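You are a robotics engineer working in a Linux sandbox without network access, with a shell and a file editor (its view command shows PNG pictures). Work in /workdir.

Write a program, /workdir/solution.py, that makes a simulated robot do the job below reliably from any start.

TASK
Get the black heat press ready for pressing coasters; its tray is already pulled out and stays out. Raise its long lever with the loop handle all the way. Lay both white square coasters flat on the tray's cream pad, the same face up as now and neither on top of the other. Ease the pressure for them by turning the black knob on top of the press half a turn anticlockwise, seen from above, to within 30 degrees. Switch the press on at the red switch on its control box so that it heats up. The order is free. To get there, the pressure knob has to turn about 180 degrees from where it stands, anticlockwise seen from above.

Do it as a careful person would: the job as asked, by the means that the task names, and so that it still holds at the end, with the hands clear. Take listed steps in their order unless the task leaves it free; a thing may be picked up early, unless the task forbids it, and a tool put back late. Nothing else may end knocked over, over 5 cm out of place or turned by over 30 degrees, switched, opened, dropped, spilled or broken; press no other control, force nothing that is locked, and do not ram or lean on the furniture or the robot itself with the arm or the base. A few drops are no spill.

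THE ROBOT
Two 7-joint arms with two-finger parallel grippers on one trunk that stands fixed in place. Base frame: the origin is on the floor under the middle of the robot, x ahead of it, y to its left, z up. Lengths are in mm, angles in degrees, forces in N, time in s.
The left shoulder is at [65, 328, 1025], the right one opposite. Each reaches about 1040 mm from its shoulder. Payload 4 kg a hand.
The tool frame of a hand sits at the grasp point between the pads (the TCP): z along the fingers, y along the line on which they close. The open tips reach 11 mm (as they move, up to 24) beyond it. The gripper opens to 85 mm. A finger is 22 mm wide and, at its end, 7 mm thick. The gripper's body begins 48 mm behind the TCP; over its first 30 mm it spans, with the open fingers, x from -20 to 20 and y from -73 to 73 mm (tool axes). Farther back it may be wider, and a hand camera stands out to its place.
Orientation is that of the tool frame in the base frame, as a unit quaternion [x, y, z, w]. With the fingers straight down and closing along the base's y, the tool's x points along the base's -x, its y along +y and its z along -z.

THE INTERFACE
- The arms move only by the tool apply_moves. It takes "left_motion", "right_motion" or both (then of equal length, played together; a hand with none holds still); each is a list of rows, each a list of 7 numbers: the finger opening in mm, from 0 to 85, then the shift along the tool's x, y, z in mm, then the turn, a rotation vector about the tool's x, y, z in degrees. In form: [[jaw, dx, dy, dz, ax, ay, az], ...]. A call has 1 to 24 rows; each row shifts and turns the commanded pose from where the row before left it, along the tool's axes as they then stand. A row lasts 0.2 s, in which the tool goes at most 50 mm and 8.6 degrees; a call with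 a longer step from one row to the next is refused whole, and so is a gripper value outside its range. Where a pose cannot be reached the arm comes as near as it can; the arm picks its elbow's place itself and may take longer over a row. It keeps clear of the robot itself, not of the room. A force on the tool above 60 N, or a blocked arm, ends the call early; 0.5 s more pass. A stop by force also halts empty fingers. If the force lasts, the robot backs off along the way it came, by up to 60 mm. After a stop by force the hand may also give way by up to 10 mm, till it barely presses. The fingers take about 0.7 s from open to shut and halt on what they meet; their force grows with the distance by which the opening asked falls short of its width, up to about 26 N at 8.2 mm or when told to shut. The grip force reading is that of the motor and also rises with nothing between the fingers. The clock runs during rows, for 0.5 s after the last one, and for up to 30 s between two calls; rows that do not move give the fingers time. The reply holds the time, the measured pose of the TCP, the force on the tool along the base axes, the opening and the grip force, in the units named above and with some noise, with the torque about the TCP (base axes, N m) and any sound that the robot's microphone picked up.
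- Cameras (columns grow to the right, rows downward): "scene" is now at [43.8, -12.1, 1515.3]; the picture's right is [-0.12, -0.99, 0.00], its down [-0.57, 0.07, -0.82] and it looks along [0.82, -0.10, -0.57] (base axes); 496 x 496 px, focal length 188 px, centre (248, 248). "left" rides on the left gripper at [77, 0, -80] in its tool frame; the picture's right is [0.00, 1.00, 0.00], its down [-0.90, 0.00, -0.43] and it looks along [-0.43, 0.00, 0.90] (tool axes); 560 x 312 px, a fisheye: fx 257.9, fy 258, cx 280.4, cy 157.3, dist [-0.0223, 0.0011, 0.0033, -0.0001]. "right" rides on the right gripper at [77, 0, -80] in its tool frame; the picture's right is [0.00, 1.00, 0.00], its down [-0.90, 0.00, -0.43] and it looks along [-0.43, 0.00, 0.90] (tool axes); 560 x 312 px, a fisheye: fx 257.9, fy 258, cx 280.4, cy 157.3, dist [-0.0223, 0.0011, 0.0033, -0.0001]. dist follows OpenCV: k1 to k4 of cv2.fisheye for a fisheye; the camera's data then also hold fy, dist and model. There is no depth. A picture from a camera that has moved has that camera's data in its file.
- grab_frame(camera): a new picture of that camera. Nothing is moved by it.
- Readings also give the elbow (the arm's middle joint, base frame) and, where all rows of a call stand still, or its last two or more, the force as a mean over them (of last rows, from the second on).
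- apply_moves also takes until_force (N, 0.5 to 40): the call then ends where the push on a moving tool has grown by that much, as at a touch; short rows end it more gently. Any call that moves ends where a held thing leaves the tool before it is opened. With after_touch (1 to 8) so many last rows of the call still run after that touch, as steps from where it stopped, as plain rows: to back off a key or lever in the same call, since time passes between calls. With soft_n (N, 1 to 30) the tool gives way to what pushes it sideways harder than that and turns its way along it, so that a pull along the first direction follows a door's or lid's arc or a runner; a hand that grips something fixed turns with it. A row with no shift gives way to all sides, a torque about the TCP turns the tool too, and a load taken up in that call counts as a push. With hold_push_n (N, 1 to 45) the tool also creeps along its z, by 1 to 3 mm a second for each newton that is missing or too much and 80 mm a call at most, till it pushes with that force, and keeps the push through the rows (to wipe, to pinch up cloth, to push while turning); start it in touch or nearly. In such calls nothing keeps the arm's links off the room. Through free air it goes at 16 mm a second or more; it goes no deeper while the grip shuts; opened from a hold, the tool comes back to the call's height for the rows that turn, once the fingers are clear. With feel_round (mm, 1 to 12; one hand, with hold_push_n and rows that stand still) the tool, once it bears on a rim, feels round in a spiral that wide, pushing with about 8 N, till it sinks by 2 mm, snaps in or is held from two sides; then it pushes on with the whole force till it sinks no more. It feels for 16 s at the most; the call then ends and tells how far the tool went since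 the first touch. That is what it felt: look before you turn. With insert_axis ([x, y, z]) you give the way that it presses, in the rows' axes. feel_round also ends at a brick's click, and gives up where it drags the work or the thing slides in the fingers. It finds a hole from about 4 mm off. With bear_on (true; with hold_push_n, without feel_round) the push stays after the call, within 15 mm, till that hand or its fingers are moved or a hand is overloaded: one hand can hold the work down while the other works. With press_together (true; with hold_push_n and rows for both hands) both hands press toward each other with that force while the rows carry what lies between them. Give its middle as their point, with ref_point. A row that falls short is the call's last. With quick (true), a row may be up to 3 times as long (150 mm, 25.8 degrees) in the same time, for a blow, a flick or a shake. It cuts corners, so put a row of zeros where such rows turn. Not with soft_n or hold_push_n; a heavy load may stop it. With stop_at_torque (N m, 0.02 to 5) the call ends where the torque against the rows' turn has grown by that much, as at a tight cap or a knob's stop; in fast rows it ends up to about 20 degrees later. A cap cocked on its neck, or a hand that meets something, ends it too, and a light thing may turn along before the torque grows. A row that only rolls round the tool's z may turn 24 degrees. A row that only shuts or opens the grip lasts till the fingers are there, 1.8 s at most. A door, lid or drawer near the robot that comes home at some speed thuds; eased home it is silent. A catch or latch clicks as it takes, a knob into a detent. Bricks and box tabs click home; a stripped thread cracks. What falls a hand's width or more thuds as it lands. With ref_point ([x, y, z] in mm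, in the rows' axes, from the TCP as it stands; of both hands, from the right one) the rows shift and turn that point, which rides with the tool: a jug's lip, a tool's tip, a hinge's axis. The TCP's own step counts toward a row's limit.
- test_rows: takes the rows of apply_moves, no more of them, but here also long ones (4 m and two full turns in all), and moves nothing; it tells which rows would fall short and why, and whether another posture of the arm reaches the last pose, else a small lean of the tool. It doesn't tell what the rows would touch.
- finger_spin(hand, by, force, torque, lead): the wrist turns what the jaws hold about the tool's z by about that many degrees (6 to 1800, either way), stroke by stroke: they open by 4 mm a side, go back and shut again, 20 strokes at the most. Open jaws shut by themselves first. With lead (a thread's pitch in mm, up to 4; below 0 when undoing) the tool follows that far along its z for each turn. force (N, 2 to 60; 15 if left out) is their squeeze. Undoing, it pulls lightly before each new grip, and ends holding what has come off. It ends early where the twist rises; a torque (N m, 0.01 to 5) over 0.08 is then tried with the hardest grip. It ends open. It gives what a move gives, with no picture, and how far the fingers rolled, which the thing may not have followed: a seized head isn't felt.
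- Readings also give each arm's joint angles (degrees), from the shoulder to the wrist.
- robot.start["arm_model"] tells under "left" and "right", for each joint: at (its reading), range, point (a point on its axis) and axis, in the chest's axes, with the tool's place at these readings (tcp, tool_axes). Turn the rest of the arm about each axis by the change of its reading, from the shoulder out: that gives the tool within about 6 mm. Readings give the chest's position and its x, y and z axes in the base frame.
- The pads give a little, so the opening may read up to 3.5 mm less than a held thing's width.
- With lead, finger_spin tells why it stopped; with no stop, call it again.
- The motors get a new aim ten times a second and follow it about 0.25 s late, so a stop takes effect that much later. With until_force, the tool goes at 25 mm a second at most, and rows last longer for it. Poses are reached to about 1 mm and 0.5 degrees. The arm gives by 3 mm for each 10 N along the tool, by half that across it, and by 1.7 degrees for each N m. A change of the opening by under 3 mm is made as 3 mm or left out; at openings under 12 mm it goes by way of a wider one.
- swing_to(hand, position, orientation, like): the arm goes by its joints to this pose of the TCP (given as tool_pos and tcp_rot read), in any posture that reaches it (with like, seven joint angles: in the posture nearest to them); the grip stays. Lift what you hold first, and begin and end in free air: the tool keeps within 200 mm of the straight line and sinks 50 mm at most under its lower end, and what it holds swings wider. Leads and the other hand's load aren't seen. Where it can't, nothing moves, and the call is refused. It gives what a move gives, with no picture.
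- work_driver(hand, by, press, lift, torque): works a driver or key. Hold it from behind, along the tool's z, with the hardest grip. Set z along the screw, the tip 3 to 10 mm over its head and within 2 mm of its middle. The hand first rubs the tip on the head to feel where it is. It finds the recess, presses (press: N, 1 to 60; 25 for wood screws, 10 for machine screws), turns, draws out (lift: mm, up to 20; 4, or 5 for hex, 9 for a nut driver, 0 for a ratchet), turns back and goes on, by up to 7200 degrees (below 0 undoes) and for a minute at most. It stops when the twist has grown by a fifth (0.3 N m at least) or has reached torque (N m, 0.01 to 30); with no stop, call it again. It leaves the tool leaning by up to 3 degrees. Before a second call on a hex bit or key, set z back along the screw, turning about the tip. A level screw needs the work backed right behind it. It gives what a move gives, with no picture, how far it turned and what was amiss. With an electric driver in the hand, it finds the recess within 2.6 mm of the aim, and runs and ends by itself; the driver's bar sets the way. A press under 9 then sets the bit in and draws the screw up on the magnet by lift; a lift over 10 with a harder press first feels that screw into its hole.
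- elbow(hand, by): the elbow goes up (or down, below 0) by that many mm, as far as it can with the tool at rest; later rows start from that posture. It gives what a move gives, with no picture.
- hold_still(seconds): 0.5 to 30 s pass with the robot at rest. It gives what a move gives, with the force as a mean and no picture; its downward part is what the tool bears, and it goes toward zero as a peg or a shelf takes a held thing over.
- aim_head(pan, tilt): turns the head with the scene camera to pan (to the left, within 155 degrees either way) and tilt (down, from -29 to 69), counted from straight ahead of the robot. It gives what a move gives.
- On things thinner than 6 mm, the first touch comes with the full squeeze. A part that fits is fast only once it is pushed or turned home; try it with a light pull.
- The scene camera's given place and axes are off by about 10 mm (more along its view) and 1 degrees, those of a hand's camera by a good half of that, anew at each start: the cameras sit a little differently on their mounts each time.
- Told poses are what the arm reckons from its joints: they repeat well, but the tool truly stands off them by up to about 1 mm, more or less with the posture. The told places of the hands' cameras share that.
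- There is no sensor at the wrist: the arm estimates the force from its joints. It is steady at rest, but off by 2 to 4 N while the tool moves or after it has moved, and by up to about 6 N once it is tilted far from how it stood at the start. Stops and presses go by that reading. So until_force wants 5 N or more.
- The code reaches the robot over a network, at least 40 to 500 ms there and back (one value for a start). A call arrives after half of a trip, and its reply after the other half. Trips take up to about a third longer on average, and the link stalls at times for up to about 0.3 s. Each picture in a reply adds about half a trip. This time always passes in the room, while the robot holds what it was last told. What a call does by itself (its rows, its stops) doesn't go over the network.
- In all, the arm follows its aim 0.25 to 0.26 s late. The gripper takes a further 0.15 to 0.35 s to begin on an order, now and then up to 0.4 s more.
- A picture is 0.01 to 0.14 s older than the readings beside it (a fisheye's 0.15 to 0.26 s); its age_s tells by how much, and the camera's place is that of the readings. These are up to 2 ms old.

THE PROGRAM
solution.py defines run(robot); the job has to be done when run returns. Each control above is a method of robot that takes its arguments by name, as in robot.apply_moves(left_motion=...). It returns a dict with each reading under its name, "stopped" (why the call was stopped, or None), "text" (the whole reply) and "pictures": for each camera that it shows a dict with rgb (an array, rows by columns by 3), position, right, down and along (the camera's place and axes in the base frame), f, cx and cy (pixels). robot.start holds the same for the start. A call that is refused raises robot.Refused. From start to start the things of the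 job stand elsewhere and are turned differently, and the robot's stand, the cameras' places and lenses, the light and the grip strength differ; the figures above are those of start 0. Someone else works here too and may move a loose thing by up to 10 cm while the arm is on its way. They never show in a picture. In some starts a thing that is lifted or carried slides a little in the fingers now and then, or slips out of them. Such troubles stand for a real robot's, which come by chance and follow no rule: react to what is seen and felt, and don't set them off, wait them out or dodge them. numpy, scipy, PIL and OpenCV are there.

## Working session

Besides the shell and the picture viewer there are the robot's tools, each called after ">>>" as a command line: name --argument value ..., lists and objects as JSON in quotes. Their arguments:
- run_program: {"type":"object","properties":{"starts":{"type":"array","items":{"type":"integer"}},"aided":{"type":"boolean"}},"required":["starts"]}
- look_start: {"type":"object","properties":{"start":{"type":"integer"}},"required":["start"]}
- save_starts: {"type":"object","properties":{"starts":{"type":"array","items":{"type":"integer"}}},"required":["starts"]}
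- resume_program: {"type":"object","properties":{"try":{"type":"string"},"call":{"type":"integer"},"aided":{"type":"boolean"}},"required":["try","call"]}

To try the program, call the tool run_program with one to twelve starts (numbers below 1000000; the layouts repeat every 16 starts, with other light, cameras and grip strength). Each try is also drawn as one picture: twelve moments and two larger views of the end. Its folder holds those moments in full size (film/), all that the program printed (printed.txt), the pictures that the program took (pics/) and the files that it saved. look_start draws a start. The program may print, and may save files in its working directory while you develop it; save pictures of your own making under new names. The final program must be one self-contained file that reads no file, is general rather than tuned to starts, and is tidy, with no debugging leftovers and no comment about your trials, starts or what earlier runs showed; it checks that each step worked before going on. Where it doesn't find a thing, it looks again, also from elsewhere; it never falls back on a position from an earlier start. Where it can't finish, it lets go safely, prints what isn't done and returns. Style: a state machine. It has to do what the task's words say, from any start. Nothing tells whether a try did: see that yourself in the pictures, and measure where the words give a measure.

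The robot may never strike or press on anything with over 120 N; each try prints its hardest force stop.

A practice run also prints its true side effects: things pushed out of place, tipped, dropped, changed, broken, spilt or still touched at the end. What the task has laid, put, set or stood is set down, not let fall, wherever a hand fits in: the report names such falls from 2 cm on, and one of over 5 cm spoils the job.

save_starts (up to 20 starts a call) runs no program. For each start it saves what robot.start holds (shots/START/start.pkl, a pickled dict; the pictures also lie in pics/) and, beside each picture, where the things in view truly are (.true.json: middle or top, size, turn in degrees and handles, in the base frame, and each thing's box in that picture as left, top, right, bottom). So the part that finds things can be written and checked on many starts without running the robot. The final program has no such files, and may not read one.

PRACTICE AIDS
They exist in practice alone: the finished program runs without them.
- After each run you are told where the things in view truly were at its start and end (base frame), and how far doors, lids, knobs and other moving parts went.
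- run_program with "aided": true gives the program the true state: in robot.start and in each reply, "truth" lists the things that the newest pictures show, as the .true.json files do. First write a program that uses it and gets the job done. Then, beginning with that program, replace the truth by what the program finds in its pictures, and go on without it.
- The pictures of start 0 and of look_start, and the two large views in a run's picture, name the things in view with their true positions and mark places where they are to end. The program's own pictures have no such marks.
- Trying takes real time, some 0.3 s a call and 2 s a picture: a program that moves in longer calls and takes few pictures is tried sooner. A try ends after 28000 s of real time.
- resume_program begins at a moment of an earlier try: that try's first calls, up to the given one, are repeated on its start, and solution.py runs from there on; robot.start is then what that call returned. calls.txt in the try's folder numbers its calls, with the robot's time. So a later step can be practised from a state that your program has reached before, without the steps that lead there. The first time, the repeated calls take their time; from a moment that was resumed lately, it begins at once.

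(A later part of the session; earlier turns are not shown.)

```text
truly, at the end (base frame, mm): heat press lever middle [762.0, 40.0, 1259.0], turned to 74.9 degrees (shut 0.0, open 75.0); blank coaster middle [591.0, -261.0, 814.0], turned 179.0 degrees; heat press pad top [514.0, -243.0, 812.0], turned -45.0 degrees; blank coaster middle [498.0, -162.0, 814.0], turned -16.0 degrees; pressure knob middle [934.0, -135.0, 1145.0], turned to -181.3 degrees (shut -270.0, open 270.0); red power switch middle [804.0, -256.0, 938.0], turned to 22.0 degrees (shut 0.0, open 22.0); pearl vinyl roll middle [509.0, 436.0, 1018.0], turned -45.0 degrees; opal vinyl roll middle [547.0, 400.0, 1021.0], turned -45.0 degrees; roll end cap middle [378.0, 304.0, 908.0], turned -45.0 degrees; pale vinyl roll middle [505.0, 433.0, 965.0], turned -45.0 degrees; roll end cap middle [416.0, 269.0, 909.0], turned -45.0 degrees; roll end cap middle [520.0, 176.0, 1027.0], turned -45.0 degrees; bronze vinyl roll middle [542.0, 396.0, 965.0], turned -45.0 degrees; satin black vinyl roll middle [598.0, 337.0, 1027.0], turned -45.0 degrees; roll end cap middle [511.0, 171.0, 973.0], turned -45.0 degrees; roll end cap middle [471.0, 209.0, 917.0], turned -45.0 degrees
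truly, parts that move: heat press lever turns from 0 (shut) to 75 (open) degrees: -0 at the start, -0 to 75 on the way, 74.9 at the end; pressure knob turns from -270 (shut) to 270 (open) degrees: -0 at the start, -181.7 to 0.4 on the way, -181.3 at the end; red power switch turns from 0 (shut) to 22 (open) degrees: -0 at the start, -0 to 22 on the way, 22 at the end; heat press tray slides from 0 (shut) to 310 (open) mm: 310 at the start, 310 to 310 on the way, 310 at the end; heat press start key slides from 0 (shut) to 2 (open) mm: -0 at the start, -0 to -0 on the way, -0 at the end; toggle link turns from -3 (shut) to 140 (open) degrees: -0 at the start, -0 to 132.8 on the way, 132.7 at the end; heat press swing arm turns from 0 (shut) to 46 (open) degrees: -0 at the start, -0 to -0 on the way, -0 at the end; lifting collar slides from -4 (shut) to 4 (open) mm: 0 at the start, -2 to 0 on the way, -2 at the end
The press is ready.

start 207: the program ran to its end; ended at 301 s after 159 calls; force stops 0; side effects: none; picture: runs/026_start207/film.png
truly, at the start (base frame, mm): heat press lever middle [704.0, 98.0, 1115.0], turned to -0.0 degrees (shut 0.0, open 75.0); blank coaster middle [509.0, 78.0, 722.0], turned -45.0 degrees; heat press pad top [549.0, -278.0, 812.0], turned -45.0 degrees; blank coaster middle [577.0, -17.0, 722.0], turned 44.0 degrees; pressure knob middle [969.0, -170.0, 1145.0], turned to -0.0 degrees (shut -270.0, open 270.0); pearl vinyl roll middle [545.0, 401.0, 1018.0], turned -45.0 degrees; roll end cap middle [413.0, 269.0, 908.0], turned -45.0 degrees; opal vinyl roll middle [582.0, 365.0, 1021.0], turned -45.0 degrees; pale vinyl roll middle [541.0, 398.0, 965.0], turned -45.0 degrees; roll end cap middle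 [451.0, 233.0, 909.0], turned -45.0 degrees; bronze vinyl roll middle [577.0, 361.0, 965.0], turned -45.0 degrees; glitter gold vinyl roll middle [529.0, 385.0, 908.0], turned -45.0 degrees; satin black vinyl roll middle [634.0, 302.0, 1027.0], turned -45.0 degrees; roll end cap middle [555.0, 140.0, 1027.0], turned -45.0 degrees; glitter purple vinyl roll middle [567.0, 350.0, 909.0], turned -45.0 degrees; roll end cap middle [507.0, 174.0, 917.0], turned -45.0 degrees
truly, at the end (base frame, mm): heat press lever middle [797.0, 4.0, 1259.0], turned to 74.9 degrees (shut 0.0, open 75.0); blank coaster middle [622.0, -298.0, 814.0], turned -11.0 degrees; heat press pad top [549.0, -278.0, 812.0], turned -45.0 degrees; blank coaster middle [530.0, -196.0, 814.0], turned 78.0 degrees; pressure knob middle [969.0, -170.0, 1145.0], turned to -178.0 degrees (shut -270.0, open 270.0); red power switch middle [839.0, -291.0, 938.0], turned to 22.0 degrees (shut 0.0, open 22.0); pearl vinyl roll middle [545.0, 401.0, 1018.0], turned -45.0 degrees; roll end cap middle [413.0, 269.0, 908.0], turned -45.0 degrees; opal vinyl roll middle [582.0, 365.0, 1021.0], turned -45.0 degrees; pale vinyl roll middle [541.0, 398.0, 965.0], turned -45.0 degrees; roll end cap middle [451.0, 233.0, 909.0], turned -45.0 degrees; bronze vinyl roll middle [577.0, 361.0, 965.0], turned -45.0 degrees; glitter gold vinyl roll middle [529.0, 385.0, 908.0], turned -45.0 degrees; satin black vinyl roll middle [634.0, 302.0, 1027.0], turned -45.0 degrees; roll end cap middle [555.0, 140.0, 1027.0], turned -45.0 degrees; glitter purple vinyl roll middle [567.0, 350.0, 909.0], turned -45.0 degrees
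truly, parts that move: heat press lever turns from 0 (shut) to 75 (open) degrees: -0 at the start, -0 to 75 on the way, 74.9 at the end; pressure knob turns from -270 (shut) to 270 (open) degrees: -0 at the start, -178.3 to 0.9 on the way, -178 at the end; red power switch turns from 0 (shut) to 22 (open) degrees: -0 at the start, -0 to 22 on the way, 22 at the end; heat press tray slides from 0 (shut) to 310 (open) mm: 310 at the start, 310 to 310 on the way, 310 at the end; heat press start key slides from 0 (shut) to 2 (open) mm: -0 at the start, -0 to -0 on the way, -0 at the end; heat press plus key slides from 0 (shut) to 2 (open) mm: -0 at the start, -0 to -0 on the way, -0 at the end; toggle link turns from -3 (shut) to 140 (open) degrees: -0 at the start, -0 to 132.8 on the way, 132.7 at the end; heat press swing arm turns from 0 (shut) to 46 (open) degrees: -0 at the start, -0 to -0 on the way, -0 at the end
The press is ready.

start 208: the program ran to its end; ended at 340 s after 170 calls; force stops 0; side effects: none; picture: runs/026_start208/film.png
truly, at the start (base frame, mm): heat press lever middle [704.0, 98.0, 1115.0], turned to -0.0 degrees (shut 0.0, open 75.0); blank coaster middle [509.0, 78.0, 722.0], turned -45.0 degrees; heat press pad top [549.0, -278.0, 812.0], turned -45.0 degrees; blank coaster middle [624.0, 28.0, 722.0], turned -41.0 degrees; pressure knob middle [969.0, -170.0, 1145.0], turned to -0.0 degrees (shut -270.0, open 270.0); red power switch middle [839.0, -292.0, 937.0], turned to -0.0 degrees (shut 0.0, open 22.0); pearl vinyl roll middle [545.0, 401.0, 1018.0], turned -45.0 degrees; roll end cap middle [413.0, 269.0, 908.0], turned -45.0 degrees; opal vinyl roll middle [582.0, 365.0, 1021.0], turned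 -45.0 degrees; pale vinyl roll middle [541.0, 398.0, 965.0], turned -45.0 degrees; roll end cap middle [451.0, 233.0, 909.0], turned -45.0 degrees; bronze vinyl roll middle [577.0, 361.0, 965.0], turned -45.0 degrees; glitter gold vinyl roll middle [529.0, 385.0, 908.0], turned -45.0 degrees; satin black vinyl roll middle [634.0, 302.0, 1027.0], turned -45.0 degrees; roll end cap middle [555.0, 140.0, 1027.0], turned -45.0 degrees; glitter purple vinyl roll middle [567.0, 350.0, 909.0], turned -45.0 degrees
truly, at the end (base frame, mm): heat press lever middle [797.0, 4.0, 1259.0], turned to 74.9 degrees (shut 0.0, open 75.0); blank coaster middle [625.0, -296.0, 814.0], turned -12.0 degrees; heat press pad top [549.0, -278.0, 812.0], turned -45.0 degrees; blank coaster middle [530.0, -202.0, 814.0], turned -13.0 degrees; pressure knob middle [969.0, -170.0, 1145.0], turned to -178.5 degrees (shut -270.0, open 270.0); red power switch middle [839.0, -291.0, 938.0], turned to 22.0 degrees (shut 0.0, open 22.0); pearl vinyl roll middle [545.0, 401.0, 1018.0], turned -45.0 degrees; roll end cap middle [413.0, 269.0, 908.0], turned -45.0 degrees; opal vinyl roll middle [582.0, 365.0, 1021.0], turned -45.0 degrees; pale vinyl roll middle [541.0, 398.0, 965.0], turned -45.0 degrees; roll end cap middle [451.0, 233.0, 909.0], turned -45.0 degrees; bronze vinyl roll middle [577.0, 361.0, 965.0], turned -45.0 degrees; glitter gold vinyl roll middle [529.0, 385.0, 908.0], turned -45.0 degrees; satin black vinyl roll middle [634.0, 302.0, 1027.0], turned -45.0 degrees; roll end cap middle [555.0, 140.0, 1027.0], turned -45.0 degrees; glitter purple vinyl roll middle [567.0, 350.0, 909.0], turned -45.0 degrees
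truly, parts that move: heat press lever turns from 0 (shut) to 75 (open) degrees: -0 at the start, -0 to 75 on the way, 74.9 at the end; pressure knob turns from -270 (shut) to 270 (open) degrees: -0 at the start, -178.9 to 0.8 on the way, -178.5 at the end; red power switch turns from 0 (shut) to 22 (open) degrees: -0 at the start, -0 to 22 on the way, 22 at the end; heat press tray slides from 0 (shut) to 310 (open) mm: 310 at the start, 310 to 310 on the way, 310 at the end; heat press start key slides from 0 (shut) to 2 (open) mm: -0 at the start, -0 to -0 on the way, -0 at the end; heat press plus key slides from 0 (shut) to 2 (open) mm: -0 at the start, -0 to -0 on the way, -0 at the end; toggle link turns from -3 (shut) to 140 (open) degrees: -0 at the start, -0 to 132.8 on the way, 132.7 at the end; heat press swing arm turns from 0 (shut) to 46 (open) degrees: -0 at the start, -0 to -0 on the way, -0 at the end
The press is ready.

start 209: the program ran to its end; ended at 377 s after 172 calls; force stops 0; side effects: none; picture: runs/026_start209/film.png
truly, at the start (base frame, mm): heat press lever middle [704.0, 98.0, 1115.0], turned to -0.0 degrees (shut 0.0, open 75.0); blank coaster middle [481.0, 65.0, 722.0], turned -48.0 degrees; heat press pad top [549.0, -279.0, 812.0], turned -45.0 degrees; blank coaster middle [606.0, 11.0, 722.0], turned 133.0 degrees; pressure knob middle [969.0, -170.0, 1145.0], turned to -0.0 degrees (shut -270.0, open 270.0); pearl vinyl roll middle [545.0, 401.0, 1018.0], turned -45.0 degrees; roll end cap middle [413.0, 269.0, 908.0], turned -45.0 degrees; opal vinyl roll middle [582.0, 365.0, 1021.0], turned -45.0 degrees; pale vinyl roll middle [541.0, 398.0, 965.0], turned -45.0 degrees; roll end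 cap middle [451.0, 233.0, 909.0], turned -45.0 degrees; bronze vinyl roll middle [577.0, 361.0, 965.0], turned -45.0 degrees; glitter gold vinyl roll middle [529.0, 385.0, 908.0], turned -45.0 degrees; satin black vinyl roll middle [634.0, 302.0, 1027.0], turned -45.0 degrees; roll end cap middle [555.0, 140.0, 1027.0], turned -45.0 degrees; glitter purple vinyl roll middle [567.0, 350.0, 909.0], turned -45.0 degrees; roll end cap middle [507.0, 174.0, 917.0], turned -45.0 degrees
truly, at the end (base frame, mm): heat press lever middle [797.0, 4.0, 1259.0], turned to 74.9 degrees (shut 0.0, open 75.0); blank coaster middle [622.0, -295.0, 814.0], turned -12.0 degrees; heat press pad top [549.0, -279.0, 812.0], turned -45.0 degrees; blank coaster middle [531.0, -195.0, 814.0], turned 169.0 degrees; pressure knob middle [969.0, -170.0, 1145.0], turned to -180.2 degrees (shut -270.0, open 270.0); red power switch middle [839.0, -292.0, 938.0], turned to 22.0 degrees (shut 0.0, open 22.0); pearl vinyl roll middle [545.0, 401.0, 1018.0], turned -45.0 degrees; roll end cap middle [413.0, 269.0, 908.0], turned -45.0 degrees; opal vinyl roll middle [582.0, 365.0, 1021.0], turned -45.0 degrees; pale vinyl roll middle [541.0, 398.0, 965.0], turned -45.0 degrees; roll end cap middle [451.0, 233.0, 909.0], turned -45.0 degrees; bronze vinyl roll middle [577.0, 361.0, 965.0], turned -45.0 degrees; glitter gold vinyl roll middle [529.0, 385.0, 908.0], turned -45.0 degrees; satin black vinyl roll middle [634.0, 302.0, 1027.0], turned -45.0 degrees; roll end cap middle [555.0, 140.0, 1027.0], turned -45.0 degrees; glitter purple vinyl roll middle [567.0, 350.0, 909.0], turned -45.0 degrees
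truly, parts that move: heat press lever turns from 0 (shut) to 75 (open) degrees: -0 at the start, -0 to 75 on the way, 74.9 at the end; pressure knob turns from -270 (shut) to 270 (open) degrees: -0 at the start, -180.6 to 0.4 on the way, -180.2 at the end; red power switch turns from 0 (shut) to 22 (open) degrees: -0 at the start, -0 to 22 on the way, 22 at the end; heat press tray slides from 0 (shut) to 310 (open) mm: 310 at the start, 310 to 310 on the way, 310 at the end; heat press start key slides from 0 (shut) to 2 (open) mm: -0 at the start, -0 to -0 on the way, -0 at the end; heat press plus key slides from 0 (shut) to 2 (open) mm: -0 at the start, -0 to -0 on the way, -0 at the end; toggle link turns from -3 (shut) to 140 (open) degrees: -0 at the start, -0 to 132.8 on the way, 132.7 at the end; heat press swing arm turns from 0 (shut) to 46 (open) degrees: -0 at the start, -0 to -0 on the way, -0 at the end
The press is ready.

start 210: the program ran to its end; ended at 356 s after 186 calls; force stops 0; side effects: none; picture: runs/026_start210/film.png
truly, at the start (base frame, mm): heat press lever middle [669.0, 134.0, 1115.0], turned to -0.0 degrees (shut 0.0, open 75.0); blank coaster middle [498.0, 150.0, 722.0], turned -44.0 degrees; heat press pad top [514.0, -243.0, 812.0], turned -45.0 degrees; blank coaster middle [544.0, 35.0, 722.0], turned -45.0 degrees; pressure knob middle [934.0, -135.0, 1145.0], turned to -0.0 degrees (shut -270.0, open 270.0); red power switch middle [803.0, -257.0, 937.0], turned to -0.0 degrees (shut 0.0, open 22.0); pearl vinyl roll middle [509.0, 436.0, 1018.0], turned -45.0 degrees; opal vinyl roll middle [547.0, 400.0, 1021.0], turned -45.0 degrees; roll end cap middle [378.0, 304.0, 908.0], turned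 -45.0 degrees; pale vinyl roll middle [505.0, 433.0, 965.0], turned -45.0 degrees; roll end cap middle [416.0, 269.0, 909.0], turned -45.0 degrees; roll end cap middle [520.0, 176.0, 1027.0], turned -45.0 degrees; bronze vinyl roll middle [542.0, 396.0, 965.0], turned -45.0 degrees; satin black vinyl roll middle [598.0, 337.0, 1027.0], turned -45.0 degrees; roll end cap middle [511.0, 171.0, 973.0], turned -45.0 degrees; roll end cap middle [471.0, 209.0, 917.0], turned -45.0 degrees
truly, at the end (base frame, mm): heat press lever middle [762.0, 40.0, 1259.0], turned to 74.9 degrees (shut 0.0, open 75.0); blank coaster middle [587.0, -259.0, 814.0], turned -6.0 degrees; heat press pad top [514.0, -243.0, 812.0], turned -45.0 degrees; blank coaster middle [494.0, -161.0, 814.0], turned -13.0 degrees; pressure knob middle [934.0, -135.0, 1145.0], turned to -181.9 degrees (shut -270.0, open 270.0); red power switch middle [804.0, -256.0, 938.0], turned to 22.0 degrees (shut 0.0, open 22.0); pearl vinyl roll middle [509.0, 436.0, 1018.0], turned -45.0 degrees; opal vinyl roll middle [547.0, 400.0, 1021.0], turned -45.0 degrees; roll end cap middle [378.0, 304.0, 908.0], turned -45.0 degrees; pale vinyl roll middle [505.0, 433.0, 965.0], turned -45.0 degrees; roll end cap middle [416.0, 269.0, 909.0], turned -45.0 degrees; roll end cap middle [520.0, 176.0, 1027.0], turned -45.0 degrees; bronze vinyl roll middle [542.0, 396.0, 965.0], turned -45.0 degrees; satin black vinyl roll middle [598.0, 337.0, 1027.0], turned -45.0 degrees; roll end cap middle [511.0, 171.0, 973.0], turned -45.0 degrees; roll end cap middle [471.0, 209.0, 917.0], turned -45.0 degrees
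truly, parts that move: heat press lever turns from 0 (shut) to 75 (open) degrees: -0 at the start, -0 to 75 on the way, 74.9 at the end; pressure knob turns from -270 (shut) to 270 (open) degrees: -0 at the start, -182.4 to 0.8 on the way, -181.9 at the end; red power switch turns from 0 (shut) to 22 (open) degrees: -0 at the start, -0 to 22 on the way, 22 at the end; heat press tray slides from 0 (shut) to 310 (open) mm: 310 at the start, 310 to 310 on the way, 310 at the end; heat press start key slides from 0 (shut) to 2 (open) mm: -0 at the start, -0 to -0 on the way, -0 at the end; toggle link turns from -3 (shut) to 140 (open) degrees: -0 at the start, -0 to 132.8 on the way, 132.7 at the end; heat press swing arm turns from 0 (shut) to 46 (open) degrees: -0 at the start, -0 to -0 on the way, -0 at the end; lifting collar slides from -4 (shut) to 4 (open) mm: 0 at the start, -2 to 0 on the way, -2 at the end
The press is ready.

start 211: the program ran to its end; ended at 311 s after 162 calls; force stops 0; side effects: none; picture: runs/026_start211/film.png
truly, at the start (base frame, mm): heat press lever middle [704.0, 98.0, 1115.0], turned to -0.0 degrees (shut 0.0, open 75.0); blank coaster middle [506.0, 93.0, 722.0], turned 143.0 degrees; heat press pad top [549.0, -278.0, 812.0], turned -45.0 degrees; blank coaster middle [580.0, 0.0, 722.0], turned -45.0 degrees; pressure knob middle [969.0, -170.0, 1145.0], turned to -0.0 degrees (shut -270.0, open 270.0); pearl vinyl roll middle [545.0, 401.0, 1018.0], turned -45.0 degrees; roll end cap middle [413.0, 269.0, 908.0], turned -45.0 degrees; opal vinyl roll middle [582.0, 365.0, 1021.0], turned -45.0 degrees; pale vinyl roll middle [541.0, 398.0, 965.0], turned -45.0 degrees; roll end cap middle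 [451.0, 233.0, 909.0], turned -45.0 degrees; bronze vinyl roll middle [577.0, 361.0, 965.0], turned -45.0 degrees; glitter gold vinyl roll middle [529.0, 385.0, 908.0], turned -45.0 degrees; satin black vinyl roll middle [634.0, 302.0, 1027.0], turned -45.0 degrees; roll end cap middle [555.0, 140.0, 1027.0], turned -45.0 degrees; glitter purple vinyl roll middle [567.0, 350.0, 909.0], turned -45.0 degrees; roll end cap middle [507.0, 174.0, 917.0], turned -45.0 degrees
truly, at the end (base frame, mm): heat press lever middle [797.0, 4.0, 1259.0], turned to 74.9 degrees (shut 0.0, open 75.0); blank coaster middle [621.0, -289.0, 814.0], turned 170.0 degrees; heat press pad top [549.0, -278.0, 812.0], turned -45.0 degrees; blank coaster middle [533.0, -200.0, 814.0], turned -16.0 degrees; pressure knob middle [969.0, -170.0, 1145.0], turned to -181.8 degrees (shut -270.0, open 270.0); red power switch middle [839.0, -291.0, 938.0], turned to 22.0 degrees (shut 0.0, open 22.0); pearl vinyl roll middle [545.0, 401.0, 1018.0], turned -45.0 degrees; roll end cap middle [413.0, 269.0, 908.0], turned -45.0 degrees; opal vinyl roll middle [582.0, 365.0, 1021.0], turned -45.0 degrees; pale vinyl roll middle [541.0, 398.0, 965.0], turned -45.0 degrees; roll end cap middle [451.0, 233.0, 909.0], turned -45.0 degrees; bronze vinyl roll middle [577.0, 361.0, 965.0], turned -45.0 degrees; glitter gold vinyl roll middle [529.0, 385.0, 908.0], turned -45.0 degrees; satin black vinyl roll middle [634.0, 302.0, 1027.0], turned -45.0 degrees; roll end cap middle [555.0, 140.0, 1027.0], turned -45.0 degrees; glitter purple vinyl roll middle [567.0, 350.0, 909.0], turned -45.0 degrees
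truly, parts that move: heat press lever turns from 0 (shut) to 75 (open) degrees: -0 at the start, -0 to 75 on the way, 74.9 at the end; pressure knob turns from -270 (shut) to 270 (open) degrees: -0 at the start, -182.1 to 0.8 on the way, -181.8 at the end; red power switch turns from 0 (shut) to 22 (open) degrees: -0 at the start, -0 to 22 on the way, 22 at the end; heat press tray slides from 0 (shut) to 310 (open) mm: 310 at the start, 310 to 310 on the way, 310 at the end; heat press start key slides from 0 (shut) to 2 (open) mm: -0 at the start, -0 to -0 on the way, -0 at the end; heat press plus key slides from 0 (shut) to 2 (open) mm: -0 at the start, -0 to -0 on the way, -0 at the end; toggle link turns from -3 (shut) to 140 (open) degrees: -0 at the start, -0 to 132.8 on the way, 132.7 at the end; heat press swing arm turns from 0 (shut) to 46 (open) degrees: -0 at the start, -0 to -0 on the way, -0 at the end
The press is ready.
```

```bash
cd /workdir; sed -n 330,720p solution.py
```

```text
    on_label = np.linalg.norm(points - middle, axis=-1) < LABEL_RADIUS - 1.5
    redness = (red - green)[on_label]
    redness -= np.median(redness)
    if contrast.max() < 0.4 or redness.max() < 0.2:
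        return None
    weight = np.maximum(redness - redness.max() / 2, 0)
    return middle, heading(weight @ (points[on_label] - middle))


def find_switch(view):
    """Middle of the red rocker; None if it is not seen."""
    points = grid(SWITCH, V, Z, 35, 35, 0.5)
    red, green, _ = view.logs(0.8)
    blobs, _ = ndimage.label(view.sample(red - green, points) > 0.7)
    areas = np.bincount(blobs.ravel())[1:] * 0.5 ** 2
    if len(areas) == 0 or not 250 < areas.max() < 1000:
        return None
    return points[blobs == areas.argmax() + 1].mean(0)


def display_is_lit(view):
    """Whether the control box shows its red digits."""
    red, green, _ = np.moveaxis(view.sample(view.rgb, grid(DISPLAY, U, DISPLAY_UP, 46, 13, 1.0)), -1, 0)
    return bool((red - green > 40).sum() > 80)


# ---------------------------------------------------------------------------- finding the coasters

@dataclass
class Coaster:
    middle: np.ndarray      # of its top
    yaw: float

    def half_span(self, yaw=0.0):
        """How far it reaches from its middle in the direction of that yaw, or across it."""
        angle = np.radians(self.yaw - yaw)
        return (SIDE / 2 - CORNER_RADIUS) * (abs(np.cos(angle)) + abs(np.sin(angle))) + CORNER_RADIUS

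    def overlaps(self, other):
        return all(np.abs((b.middle - a.middle) @ turn(Z, a.yaw)).max() < SIDE / 2 + b.half_span(a.yaw) - 2
                   for a, b in ((self, other), (other, self)))

    def face(self, inset, step):
        return grid(self.middle, *turn(Z, self.yaw).T[:2], SIDE / 2 - inset, SIDE / 2 - inset, step).reshape(-1, 3)

    def lies_within(self, half_u, half_v):
        return bool((np.abs(self.middle[:2]) + self.half_span() <= (half_u, half_v)).all())


def whiteness(view, points):
    """Above zero on white, also in shadow, and below zero on brown."""
    red, _, blue = np.moveaxis(view.sample(view.rgb, points), -1, 0)
    return 2 * blue - red


def find_coasters(view, centre, half_u, half_v):
    """White squares whose middles lie within a level rectangle round centre, the clearest first.

    Each side that shows clearly adds about 0.8 to a square's match.
    """
    step, border = 1.5, 67.5
    points = grid(centre, U, V, half_u + border, half_v + border, step)
    seen = view.shows(points) & ~view.hides(points)
    white = whiteness(view, points)
    slope = np.stack(np.gradient(ndimage.gaussian_filter(white, 1.3)), -1)
    slope *= (seen / (ndimage.maximum_filter(np.linalg.norm(slope, axis=-1), 5) + 2.0))[..., None]
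    offsets = grid((0, 0, 0), U, V, border, border, step)
    yaws, matches = np.arange(-45.0, 45.0, 1.5), []
    for yaw in yaws:
        match = np.zeros(white.shape, np.float32)
        for quarter in range(4):
            inward, along, _ = turn(Z, yaw + 90 * quarter).T
            side = np.maximum(1 - np.abs(offsets @ inward + SIDE / 2) / step, 0)
            side *= np.abs(offsets @ along) < SIDE / 2 - CORNER_RADIUS
            rise = np.maximum(slope @ inward[:2] - np.abs(slope @ along[:2]), 0).astype(np.float32)
            match += cv2.filter2D(rise, -1, (side / side.sum()).astype(np.float32))
        matches.append(match)
    best = np.max(matches, 0) * (np.abs(points - centre)[..., :2] <= (half_u, half_v)).all(-1)
    best_yaw, found = yaws[np.argmax(matches, 0)], []
    while best.max() > 1.6:
        at = np.unravel_index(best.argmax(), best.shape)
        off_middle = np.abs((points - points[at]) @ turn(Z, best_yaw[at])).max(-1)
        face = white[seen & (off_middle < SIDE / 2 - 5)]
        is_white = len(face) > 0 and np.percentile(face, 30) > 0.2 * np.percentile(white[seen], 98)
        if is_white:
            found.append(Coaster(points[at], float(best_yaw[at])))
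        best[off_middle < (SIDE - 20 if is_white else 15)] = 0
    return found


def is_still_there(view, coaster):
    """Whether no brown shows where the camera sees the coaster's place."""
    points = coaster.face(inset=6.5, step=3)
    white = whiteness(view, points[view.shows(points) & ~view.hides(points)]) > 0
    return len(white) > 30 and white.mean() > 0.96


def find_coasters_on_pad(view):
    """The squares on the pad that are whiter than its cream."""
    red, _, blue = view.logs(1.0)

    def tint(centre, half):
        return np.median(view.sample(blue - red, grid(centre, U, V, half, half, 5)))

    found = find_coasters(view, np.array([25, 0, THICKNESS]), 150, 145)
    return [coaster for coaster in found if tint(coaster.middle, 35) > tint((0, 0, 0), 120) + 0.1]


def find_table_edge(view):
    """U of the front edge of the brown top beside the press; None if it is not seen."""
    points = grid((PAD_REAR - 15, PAD_WIDTH / 2 + 100, TABLE), U, V, 60, 85, 0.5)
    red, _, blue = view.logs(0.8)
    brown = view.sample(red - blue, points)
    rise = np.clip(brown[10:] - brown[:-10] - 0.1, 0.0, 0.6).mean(1)
    peaks, shape = signal.find_peaks(rise, height=0.07, prominence=0.06, width=0)
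    if len(peaks) == 0:
        return None
    return float(points[5, 0, 0] + 0.5 * (shape["left_ips"][0] + shape["right_ips"][0]) / 2)


# ---------------------------------------------------------------------------- the hand

def finger_reach(jaw):
    """How far the fingertips reach beyond the TCP at this opening."""
    return float(np.interp(jaw, [0, 20, 40, 60, 85], [24.5, 24.0, 22.0, 18.5, 11.0]))


def tip_offset(axes, direction):
    """From the TCP to the spot of the shut fingertips that leads in a direction."""
    lead = direction @ axes
    return axes @ np.array([np.clip(40 * lead[0], -11, 11), np.clip(40 * lead[1], -7, 7), finger_reach(0)])


def clearance(positions, axes):
    """Distance from the shut hand to the nearest obstacle, for each of these TCP positions."""
    balls = (positions[..., None, :] + HAND_BALLS[:, :3] @ axes.T)[..., None, :]
    outside = np.maximum(np.maximum(OBSTACLES[:, 0] - balls, balls - OBSTACLES[:, 1]), 0)
    return (np.linalg.norm(outside, axis=-1) - HAND_BALLS[:, 3:]).min((-1, -2))


class Hand:
    """The right hand, moved and read in the press frame."""

    def __init__(self, robot):
        self.robot = robot
        self.reply = robot.start
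        self.frame = BASE
        self.mount = np.zeros(6)
        self.jaw = OPEN

    @property
    def position(self):
        return self.frame.from_base(self.reply["right_tool_pos"])

    @property
    def axes(self):
        return self.frame.axes.T @ Rotation.from_quat(self.reply["right_tcp_rot"]).as_matrix()

    @property
    def gap(self):
        return self.reply["right_finger_gap"]

    @property
    def holds_coaster(self):
        return self.jaw == 0 and THICKNESS / 2 < self.gap < 2 * THICKNESS

    def rows(self, poses, step, degrees=8.0):
        """Rows that lead through the poses in straight lines."""
        position, axes, rows = self.position, self.axes, []
        for goal, goal_axes in poses:
            shift = np.asarray(goal, float) - position
            twist = Rotation.from_matrix(axes.T @ goal_axes).as_rotvec()
            count = int(max(np.linalg.norm(shift) / step, np.degrees(np.linalg.norm(twist)) / degrees)) + 1
            for _ in range(count):
                rows.append([self.jaw, *(shift @ axes / count).tolist(), *np.degrees(twist / count).tolist()])
                axes = axes @ Rotation.from_rotvec(twist / count).as_matrix()
            position = position + shift
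        return rows

    def still(self, count):
        return [[self.jaw, 0, 0, 0, 0, 0, 0]] * count

    def play(self, rows, **options):
        """Plays rows; tells whether they were stopped early."""
        for first in range(0, len(rows), 24):
            self.reply = self.robot.apply_moves(right_motion=rows[first:first + 24], **options)
            if self.reply["stopped"]:
                return True
        return False

    def follow(self, poses, step=40.0, jaw=None):
        """Moves through the poses, expecting nothing in the way."""
        self.jaw = self.jaw if jaw is None else jaw
        if self.play(self.rows(poses, step) + self.still(1)):
            raise Trouble("The hand was stopped on its way: " + self.reply["stopped"])

    def go(self, position, axes=None, step=40.0, jaw=None):
        """Moves through free air, and makes sure that the hand got there."""
        axes = self.axes if axes is None else axes
        for _ in range(3):
            self.follow([(position, axes)], step, jaw)
            miss = np.linalg.norm(self.position - position)
            if miss < 1.8 and angle_between(self.axes, axes) < 1.0:
                return
        if miss > 6.0:
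            raise Trouble("A pose is out of reach.")

    def feel(self, poses, step, force, then=()):
        """Moves slowly through the poses till the push has grown by force; tells whether it did."""
        if then:
            return self.play(self.rows(poses, step) + list(then), until_force=force, after_touch=len(then))
        return self.play(self.rows(poses, step), until_force=force)

    def swing(self, position, axes, posture):
        """Goes by the joints to a pose, in the posture nearest to the given one."""
        self._swing(self.frame.to_base(position), Rotation.from_matrix(self.frame.axes @ axes).as_quat(), posture)

    def swing_home(self):
        self._swing(*(self.robot.start["right_" + name] for name in ("tool_pos", "tcp_rot", "joint angles")))

    def _swing(self, *aims):
        position, orientation, like = (np.asarray(aim, float).tolist() for aim in aims)
        self.reply = self.robot.swing_to(hand="right", position=position, orientation=orientation, like=like)
        if self.reply["stopped"]:
            raise Trouble("The arm was stopped on its way: " + self.reply["stopped"])

    def grip(self, jaw):
        self.jaw = jaw
        self.play(self.still(1))

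    def look(self):
        picture = self.robot.grab_frame(camera="right")["pictures"]["right"]
        return View(picture, self.frame, self.mount, fingers_shut=self.gap < 10)


class Pinch:
    """Hand poses for taking a coaster by its overhanging faces and for laying it down again.

    The coaster tips about its far edge. The fingers come in from the front left, one above it
    and one below, and are dipped by `tilt`; the coaster's own slope may be less than that.
    """
    HEADING = -20.0         # of the fingers; it keeps the wrist clear of the shoulder
    OVERLAP = 27.0          # how far they reach onto the coaster

    def __init__(self, coaster, table_edge):
        forward = turn(Z, self.HEADING) @ U
        tips = coaster.middle - forward * (coaster.middle[0] - table_edge + 8) / forward[0]
        self.half_span = coaster.half_span()
        self.far_edge = coaster.middle + self.half_span * U - THICKNESS * Z
        self.to_near_edge = (tips - self.OVERLAP * forward - self.far_edge) * (1, 1, 0)

    def pose(self, far_edge, tilt, slope=None, jaw=THICKNESS, swivel=0.0):
        """The pose in which the lower finger bears the coaster's near edge."""
        tilted = turn(Z, swivel) @ turn(V, tilt)
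        axes = tilted @ tool(self.HEADING, 0, 90)
        near_edge = far_edge + turn(Z, swivel) @ turn(V, tilt if slope is None else slope) @ self.to_near_edge
        return near_edge + axes[:, 2] * (self.OVERLAP - finger_reach(jaw)) + tilted[:, 2] * jaw / 2, axes


class Touch:
    """The best way to set the shut fingertips on a coaster's top in order to draw it along.

    A steep hand and a spot near the middle are preferred; under the tray or the platen the hand
    has to lie flatter and take the coaster by its rim.
    """
    ATTITUDES = [tool(-15, 62, 90), tool(-25, 48, 100), tool(-10, 38, 120), tool(-40, 32, 180), tool(-58, 30, 180)]

    def __init__(self, coaster, goal, least_u):
        spots = coaster.face(inset=11.5, step=6)
        spots = spots[spots[:, 0] >= min(least_u, spots[:, 0].max())]
        along_drag = np.linspace(0, 1, 5)[:, None] * (goal - coaster.middle)
        best = -np.inf
        for rank, axes in enumerate(self.ATTITUDES):
            way_in = [12 * Z - 70 * axes[:, 2] + 50 * (Z - U), 12 * Z - 70 * axes[:, 2], 12 * Z]
            path = np.vstack([np.linspace(*way_in[:2], 4), np.linspace(*way_in[1:], 6), along_drag])
            contacts = spots - tip_offset(axes, -Z)
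            room = clearance(contacts[:, None] + path, axes).min(1)
            score = np.minimum(room, 7) - 0.04 * np.linalg.norm(spots - coaster.middle, axis=1) - 0.7 * rank
            at = score.argmax()
            if score[at] > best:
                best, self.room = score[at], room[at]
                self.axes, self.spot, self.contact, self.way_in = axes, spots[at], contacts[at], way_in


# ---------------------------------------------------------------------------- the job

# Places for the hand: position, axes and, where the arm swings there, its posture.
OVER_PAD = ((30, 45, 300), tool(0, 80, 90), (-28, 40, -75, 80, 40, 86, 95))
ROUND_PAD = [((-20, 0, 130), tool(0, 90, 10)), ((-20, -15, 110), tool(0, 90, 90)),
             ((-60, -30, 220), tool(0, 85, 180)), ((-45, 0, 95), tool(0, 60, 180)),
             ((50, 0, 190), tool(0, 45, 180))]
BESIDE_TRAY = ((130, 200, 220), tool(-5, 60, 90), (-22, 40, -88, 102, 60, 56, 48))
OVER_TABLE = [((165, 245, 85), tool(-5, 90, 90)), ((150, 240, 10), tool(-5, 80, 90)),
              ((170, 250, -25), tool(-30, 50, 90)), ((185, 250, -45), tool(-45, 40, 150))]
BEFORE_DISPLAY = ((80, -80, 218), tool(-35, 30, 110), (-49, 48, -82, 119, 125, 44, -25))
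BEFORE_SWITCH = ((100, -200, 140), tool(-12, 15, 90))
BEFORE_KNOB = ((190, -90, 430), tool(-35, 25, 170), (-35, 40, -85, 86, 92, 46, -52))
LEVER_POSTURES = np.array([(-15, 80, -98, 126, 163, 63, 0), (-29, 80, -128, 97, 118, 50, -25)])
HEAD_AIMS = [(-25, 45), (0, 50), (-55, 45), (30, 45)]

KNOB_GOAL = 180.0
KNOB_YAWS = (-56.0, -15.0)      # between which the hand is clear of the lever and the control box
PAD_SPOTS = [np.array([40, -68, THICKNESS]), np.array([40, 66, THICKNESS])]
PAD_ROOM = (125.0, 142.0)       # half the size of the part of the pad where coasters belong
CARRY_HEIGHT = 16.0             # of a held coaster's far edge
CARRY_TILT = 42.0
TRIES = 4


class Task(Enum):
    PRESS = "find the heat press"
    LEVER = "raise the lever all the way"
    KNOB = "turn the pressure knob half a turn"
    COASTERS = "lay both coasters on the pad"
    SWITCH = "switch the press on"


class State(Enum):
    FIND_PRESS = auto()
    MEASURE_PRESS = auto()
    RAISE_LEVER = auto()
    TURN_KNOB = auto()
    CHECK_PAD = auto()
    TIDY_PAD = auto()
    FIND_COASTER = auto()
    SLIDE_COASTER = auto()
    PICK_COASTER = auto()
    LAY_COASTER = auto()
    SWITCH_ON = auto()
    REVIEW = auto()
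    DONE = auto()


FIRST_STATE = {Task.PRESS: State.FIND_PRESS, Task.LEVER: State.RAISE_LEVER, Task.KNOB: State.TURN_KNOB,
               Task.COASTERS: State.CHECK_PAD, Task.SWITCH: State.SWITCH_ON}


class Job:
    """Each state is the method of its name, which returns the next state or raises Trouble."""

    def __init__(self, robot):
        self.robot = robot
        self.hand = Hand(robot)
        self.task = Task.PRESS
        self.done = set()
        self.troubles = {task: [] for task in Task}
        self.reviewed = False
        self.lever = 0.0
        self.arrow = None
        self.knob_turned = 0.0
        self.table_edge = None
        self.coaster = None         # the one that is being worked on
        self.missed = None          # the one that was not at its place when the hand got there
        self.spot = None            # its place on the pad
        self.pinch = None           # set while the hand holds it
        self.approaches = 0

    # ------------------------------------------------------------------------ the order of things

    def finish_task(self):
        self.done.add(self.task)
        return self.next_task()

    def next_task(self):
        for task in Task:
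            if task not in self.done and len(self.troubles[task]) < TRIES:
                self.task = task
                return FIRST_STATE[task]
            if Task.PRESS not in self.done:
                return State.DONE
        return State.DONE if self.reviewed else State.REVIEW

    def review(self):
        """Has the lever and the pad looked at once more, now that the arm has worked round them."""
        self.reviewed = True
        self.done -= {Task.LEVER, Task.COASTERS}
        return self.next_task()

    def recover(self, trouble):
        """Gets the hand clear, then starts the task anew or, after too many tries, the next one."""
        self.troubles[self.task].append(str(trouble))
        if self.pinch and self.hand.holds_coaster and len(self.troubles[self.task]) < TRIES:
            return State.LAY_COASTER
        try:
            self.let_go()
            self.withdraw()
        except (Trouble, self.robot.Refused) as stuck:
            print("The hand could not be drawn clear:", stuck)
            return State.DONE
        return self.next_task()
```

```bash
cd /workdir; sed -n 720,1080p solution.py
```

```text
    def let_go(self):
        """Frees the fingers; a coaster in them is first put back where it was picked up."""
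        hand = self.hand
        if self.pinch and hand.holds_coaster:
            hand.follow([pose for pose in self.way_to_pad()[::-1] if pose[0][1] > hand.position[1]], step=25)
            self.set_down(self.pinch.far_edge + 15 * U, swivel=0.0)
        elif self.task is Task.LEVER or hand.gap > hand.jaw + 10:
            hand.grip(OPEN)
        self.pinch = None

    def withdraw(self):
        """Backs the hand out along its fingers, then takes it to free air in front of the press."""
        hand = self.hand
        hand.play(hand.rows([(hand.position - 50 * hand.axes[:, 2], hand.axes)], step=10))
        u, v, z = hand.position
        if self.task is Task.PRESS:
            hand.follow([((u, v, max(z, 250)), hand.axes)])
            hand.swing_home()
        elif z < 220:
            hand.follow([((min(u, 60), v, 220), BESIDE_TRAY[1])], step=20)
        else:
            hand.follow([((min(u, 200), v, z), hand.axes)], step=20)
        hand.grip(OPEN)

    def report(self):
        for task in Task:
            if task not in self.done:
                print(f"Not done: {task.value}.", *self.troubles[task][-1:])
        if len(self.done) == len(Task):
            print("The press is ready.")

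    # ------------------------------------------------------------------------ the press

    def pictures_of_room(self):
        for camera in ("right", "scene"):
            yield self.robot.grab_frame(camera=camera)["pictures"][camera]
        for pan, tilt in HEAD_AIMS:
            self.robot.aim_head(pan=pan, tilt=tilt)
            yield self.robot.grab_frame(camera="scene")["pictures"]["scene"]

    def find_press(self):
        """Takes the first picture that shows the pad; each new try starts one picture further on."""
        for picture in islice(self.pictures_of_room(), len(self.troubles[Task.PRESS]), None):
            frame = find_pad(picture)
            if frame is not None:
                self.hand.frame = frame
                return State.MEASURE_PRESS
        raise Trouble("The pad is not in sight.")

    def measure_press(self):
        hand = self.hand
        hand.swing(*OVER_PAD)
        pictures = [hand.look().picture]
        hand.frame, _ = measure_pad(pictures, hand.frame, hand.mount, reaches=(70, 20))
        if not platen_is_behind_pad(View(pictures[0], hand.frame)):
            raise Trouble("The platen is not behind the pad.")
        for pose in ROUND_PAD:
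            hand.go(*pose)
            pictures.append(hand.look().picture)
        hand.frame, hand.mount = measure_pad(pictures, hand.frame, hand.mount, reaches=(25, 8, 4))
        return self.finish_task()

    # ------------------------------------------------------------------------ the lever

    @staticmethod
    def lever_pose(angle, stand_off=0.0):
        """The fingers above and below the loop's near bar, or that far in front of it."""
        position = lever_point(angle, -LOOP_HALF_WIDTH - 3 - stand_off, LOOP_RADIUS)
        return position, tool(0, 0, 90 + LEVER_SLOPE + angle)

    def lever_arc(self, start, end, stand_off=0.0):
        angles = np.linspace(start, end, int(abs(end - start) / 2.5) + 2)
        return [self.lever_pose(angle, stand_off) for angle in angles[1:]]

    def lever_reached(self):
        """The angle round the lever's pivot at which the hand is."""
        return heading((self.hand.position - LEVER_PIVOT)[1:]) - LEVER_SLOPE

    def sight_lever(self, guess):
        """Moves round in front of the loop to where it is guessed to be, and measures its angle."""
        self.hand.follow(self.lever_arc(self.lever_reached(), guess, 95), jaw=OPEN)
        return lever_angle(self.hand.look())

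    def read_lever(self):
        """Measures the lever's angle from straight ahead, looking first where it was last seen."""
        for guess in (self.lever, *np.linspace(0, LEVER_TRAVEL, 4)):
            angle = self.sight_lever(guess)
            if angle is not None and abs(angle - guess) > 4:
                angle = self.sight_lever(np.clip(angle, 0, LEVER_TRAVEL))
            if angle is not None:
                self.lever = angle
                return
        raise Trouble("The lever's loop is not in sight.")

    def raise_lever(self):
        hand = self.hand
        share = np.clip(self.lever / LEVER_TRAVEL, 0, 1)
        hand.go(*BESIDE_TRAY[:2], jaw=OPEN)
        hand.swing(*self.lever_pose(self.lever, 95), np.array([1 - share, share]) @ LEVER_POSTURES)
        self.read_lever()
        if self.lever < LEVER_TRAVEL - 2:
            hand.go(*self.lever_pose(self.lever, 60), jaw=55)
            hand.go(*self.lever_pose(self.lever), step=15)
            hand.grip(28)
            if self.lever < LEVER_TRAVEL - 8:
                hand.follow(self.lever_arc(self.lever, LEVER_TRAVEL - 6))
            self.ease_lever_home()
            self.lever = min(self.lever_reached(), LEVER_TRAVEL)
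            hand.grip(55)
            hand.go(*self.lever_pose(self.lever, 95), step=25)
            self.read_lever()
        if self.lever < LEVER_TRAVEL - 2:
            raise Trouble(f"The lever stands at {self.lever:.0f} of {LEVER_TRAVEL:.0f} degrees.")
        return self.finish_task()

    def ease_lever_home(self):
        """Creeps on along the arc till the lever is held by its stop."""
        rows = self.hand.rows(self.lever_arc(self.lever_reached(), LEVER_TRAVEL + 10), step=0.8)
        for first in range(0, len(rows), 8):
            before = self.lever_reached()
            if self.hand.play(rows[first:first + 8], until_force=25):
                return
            if before > LEVER_TRAVEL - 1 and self.lever_reached() - before < 0.7:
                return

    # ------------------------------------------------------------------------ the knob

    @staticmethod
    def knob_pose(top, yaw, stand_off=0.0):
        """The fingers on either side of the knob, or drawn back and up from it."""
        axes = tool(yaw, 22, 180)
        return top - 8 * Z + stand_off * (0.3 * Z - axes[:, 2]), axes

    def read_knob(self):
        """Follows the arrow on the knob's label; returns the label's middle, or None if not seen."""
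        seen = find_knob(self.hand.look())
        if seen is None:
            return None
        top, arrow = seen
        self.knob_turned += 0.0 if self.arrow is None else wrap(arrow - self.arrow)
        self.arrow = arrow
        return top

    def turn_knob(self):
        hand = self.hand
        hand.swing(*BEFORE_KNOB)
        for yaw, stand_off in ((-45, 70), (-30, 50), (-55, 100)):
            hand.go(*self.knob_pose(KNOB_TOP, yaw, stand_off), jaw=OPEN)
            top = self.read_knob()
            if top is not None:
                break
        else:
            raise Trouble("The knob's label is not in sight.")
        hand.go(*self.knob_pose(top, KNOB_YAWS[0], 50))
        for _ in range(14):
            if abs(KNOB_GOAL - self.knob_turned) < 8:
                break
            self.knob_stroke(top)
        hand.go(*self.knob_pose(top, heading(hand.axes[:, 2]), 70), step=20)
        self.read_knob()
        if abs(KNOB_GOAL - self.knob_turned) > 15:
            raise Trouble(f"The knob has turned by {self.knob_turned:.0f} of {KNOB_GOAL:.0f} degrees.")
        hand.go(*BEFORE_KNOB[:2])
        return self.finish_task()

    def knob_stroke(self, top):
        """Grips the knob, turns it toward the goal as far as the hand has room, and lets go."""
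        hand = self.hand
        start = KNOB_YAWS[0] if self.knob_turned < KNOB_GOAL else np.mean(KNOB_YAWS)
        hand.go(*self.knob_pose(top, start), step=15)
        hand.grip(0)
        if not 55 < hand.gap < 76 or self.read_knob() is None:
            raise Trouble("The fingers are not on the knob.")
        end = np.clip(start + 1.1 * (KNOB_GOAL - self.knob_turned), *KNOB_YAWS)
        hand.follow([self.knob_pose(top, yaw) for yaw in np.linspace(start, end, 10)[1:]])
        hand.grip(OPEN)
        if self.read_knob() is None:
            raise Trouble("The knob's label is not in sight.")

    # ------------------------------------------------------------------------ the coasters

    def check_pad(self):
        """Looks at what lies on the pad, and decides what to move next and where to."""
        hand = self.hand
        hand.grip(OPEN)
        hand.swing(*OVER_PAD)
        lying = find_coasters_on_pad(hand.look())[:2]
        if len(lying) == 2:
            astray = [c for c in lying if not c.lies_within(*PAD_ROOM) or lying[0].overlaps(lying[1])]
            if not astray:
                return self.finish_task()
            self.coaster = astray[0]
            other = next(c for c in lying if c is not self.coaster)
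            self.spot = max(PAD_SPOTS, key=lambda spot: np.linalg.norm(spot - other.middle))
            return State.TIDY_PAD
        free = [spot for spot in PAD_SPOTS if all(np.linalg.norm(spot - c.middle) > 120 for c in lying)]
        if free:
            self.spot = free[0]
            return State.FIND_COASTER
        self.coaster = lying[0]
        self.spot = min(PAD_SPOTS, key=lambda spot: np.linalg.norm(spot - self.coaster.middle))
        return State.TIDY_PAD

    def tidy_pad(self):
        self.drag(self.spot)
        return State.CHECK_PAD

    def pick_place(self, coaster):
        """Where a coaster has to lie for picking: over the table's edge, but safely balanced."""
        return np.array([self.table_edge + 13, np.clip(coaster.middle[1], 265, 290), coaster.middle[2]])

    def find_coaster(self):
        hand = self.hand
        if hand.position[1] < PAD_WIDTH / 2:
            hand.go(*BESIDE_TRAY[:2])
        for pose in OVER_TABLE:
            hand.go(*pose, jaw=OPEN)
            view = hand.look()
            self.table_edge = self.table_edge or find_table_edge(view)
            found = find_coasters(view, np.array([250, 220, TABLE + THICKNESS]), 105, 115)
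            if found and self.table_edge:
                break
        else:
            raise Trouble("No coaster is in sight beside the press.")
        self.coaster = min(found, key=lambda c: np.abs(c.middle - self.pick_place(c)) @ (1, 2.5, 0))
        off = self.coaster.middle - self.pick_place(self.coaster)
        return State.PICK_COASTER if abs(off[0]) < 4.5 and abs(off[1]) < 12 else State.SLIDE_COASTER

    def coaster_has_moved(self):
        """Looks at the coaster from close by, unless it has just been found again where it was missed."""
        found_again = self.missed and np.linalg.norm(self.missed.middle - self.coaster.middle) < 5
        self.missed = None if found_again or is_still_there(self.hand.look(), self.coaster) else self.coaster
        return self.missed is not None

    def count_approach(self):
        self.approaches += 1
        if self.approaches % 12 == 0:
            raise Trouble("A coaster does not come to where it is wanted.")

    def drag(self, goal, least_u=-np.inf):
        """Draws the coaster toward a goal with the fingertips on its top, which keep behind least_u."""
        hand = self.hand
        self.count_approach()
        touch = Touch(self.coaster, goal, least_u)
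        if touch.room < -3:
            raise Trouble("A coaster lies where the hand does not fit.")
        hand.go(touch.contact + touch.way_in[0], touch.axes, jaw=0)
        hand.go(touch.contact + touch.way_in[1], touch.axes)
        if hand.feel([(touch.contact + touch.way_in[2], touch.axes)], step=5, force=15):
            raise Trouble("Something is in the hand's way to a coaster.")
        if not hand.feel([(touch.contact - 14 * Z, touch.axes)], step=2, force=7):
            raise Trouble("The fingertips met nothing.")
        if not self.coaster_has_moved():
            shift = goal - self.coaster.middle
            shift[0] = max(shift[0], least_u - touch.spot[0])
            press = dict(hold_push_n=7, insert_axis=(-Z @ touch.axes).tolist())
            hand.play(hand.still(3), **press)
            hand.play(hand.rows([(hand.position + shift, hand.axes)], step=4), **press)
        end = hand.position
        hand.follow([(end + touch.way_in[2], touch.axes)], step=5)
        hand.follow([(end + offset, touch.axes) for offset in touch.way_in[1::-1]], step=25)

    def slide_coaster(self):
        self.drag(self.pick_place(self.coaster), least_u=self.table_edge + 10)
        return State.FIND_COASTER

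    def pick_coaster(self):
        hand = self.hand
        self.count_approach()
        pinch = Pinch(self.coaster, self.table_edge)
        edge = pinch.far_edge
        under, axes = pinch.pose(edge, 18, slope=4)
        hand.go(under + 70 * Z - 10 * U, turn(V, 30) @ axes, jaw=45)
        if self.coaster_has_moved():
            return State.FIND_COASTER
        hand.go(under - 40 * U + 20 * Z, turn(V, 12) @ axes)
        hand.go(under - 40 * U, axes, step=20)
        hand.go(under, axes, step=8)
        hand.follow([pinch.pose(edge, 18, slope=14)], step=4)
        hand.grip(0)
        if not hand.holds_coaster:
            raise Trouble("The fingers missed the coaster.")
        self.pinch = pinch
        hand.follow([pinch.pose(edge + 6 * Z, 20)], step=4)
        return State.LAY_COASTER

    def way_to_pad(self):
        """Poses that lift the held coaster and bring it in, all the way over the table or the pad."""
        lane, pinch = PAD_REAR + (13 if Task.LEVER in self.done else -10), self.pinch
        return [pinch.pose(pinch.far_edge + (30, -15, 18), 24),
                pinch.pose(np.array([lane + 12, 228, CARRY_HEIGHT]), CARRY_TILT),
                pinch.pose(np.array([lane, 130, CARRY_HEIGHT]), CARRY_TILT),
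                pinch.pose(np.array([PAD_REAR - 30, 110, CARRY_HEIGHT]), CARRY_TILT + 5, swivel=10)]

    def lay_coaster(self):
        hand, swivel = self.hand, 35.0
        hand.follow([pose for pose in self.way_to_pad() if pose[0][1] < hand.position[1] + 30], step=25)
        self.set_down(self.spot + (self.pinch.half_span - 5) * turn(Z, swivel) @ U - THICKNESS * Z, swivel)
        u, v, z = hand.position
        hand.follow([((u, v, z + 80), hand.axes), ((20, 50, 190), hand.axes)])
        return State.CHECK_PAD

    def set_down(self, edge, swivel):
        """Stands the coaster's far edge there, then lets its near edge down on the lower finger."""
        hand, pinch = self.hand, self.pinch
        hand.go(*pinch.pose(edge + CARRY_HEIGHT * Z, CARRY_TILT, swivel=swivel), step=25)
        if not hand.holds_coaster:
            raise Trouble("The coaster has slipped out of the fingers.")
        hand.feel([pinch.pose(edge - 1 * Z, CARRY_TILT, swivel=swivel)], step=1.5, force=6)
        self.pinch = None
        for jaw, slopes in ((20, (36, 33, 30)), (30, (25, 21, 17))):
            hand.grip(jaw)
            hand.follow([pinch.pose(edge, CARRY_TILT, slope, jaw, swivel) for slope in slopes])
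        hand.follow([(hand.position - 40 * turn(Z, swivel) @ U, hand.axes)], step=3)

    # ------------------------------------------------------------------------ the switch

    def switch_on(self):
        """Pushes the rocker's upper half, a little harder each time, till the display lights up."""
        hand = self.hand
        hand.swing(*BEFORE_DISPLAY)
        for force in (15, 28, 40):
            if display_is_lit(hand.look()):
                return self.finish_task()
            self.push_rocker(force)
            hand.go(*BEFORE_DISPLAY[:2], jaw=OPEN)
        if not display_is_lit(hand.look()):
            raise Trouble("The display stays dark.")
        return self.finish_task()

    def push_rocker(self, force):
        hand = self.hand
        position, axes = BEFORE_SWITCH
        for aside in (0 * U, 25 * V - 20 * U, 20 * Z - 20 * U):
            hand.go(position + aside, axes, jaw=OPEN)
            rocker = find_switch(hand.look())
            if rocker is not None:
                break
        else:
            raise Trouble("The red switch is not in sight.")
        contact = rocker + 9 * Z - V - tip_offset(axes, U) * (1, 0, 1) - axes[1, 2] * finger_reach(0) * V
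        hand.go(contact - 60 * U, axes, jaw=0)
        hand.go(contact - 14 * U, axes, step=15)
        hand.feel([(contact + 14 * U, axes)], step=2, force=force, then=[[0, 0, 0, -5, 0, 0, 0]] * 2)
        hand.go(contact - 70 * U, axes)


def run(robot):
    job, state = Job(robot), State.FIND_PRESS
    while state is not State.DONE:
        try:
            state = getattr(job, state.name.lower())()
        except (Trouble, robot.Refused) as trouble:
            state = job.recover(trouble)
    job.report()
```

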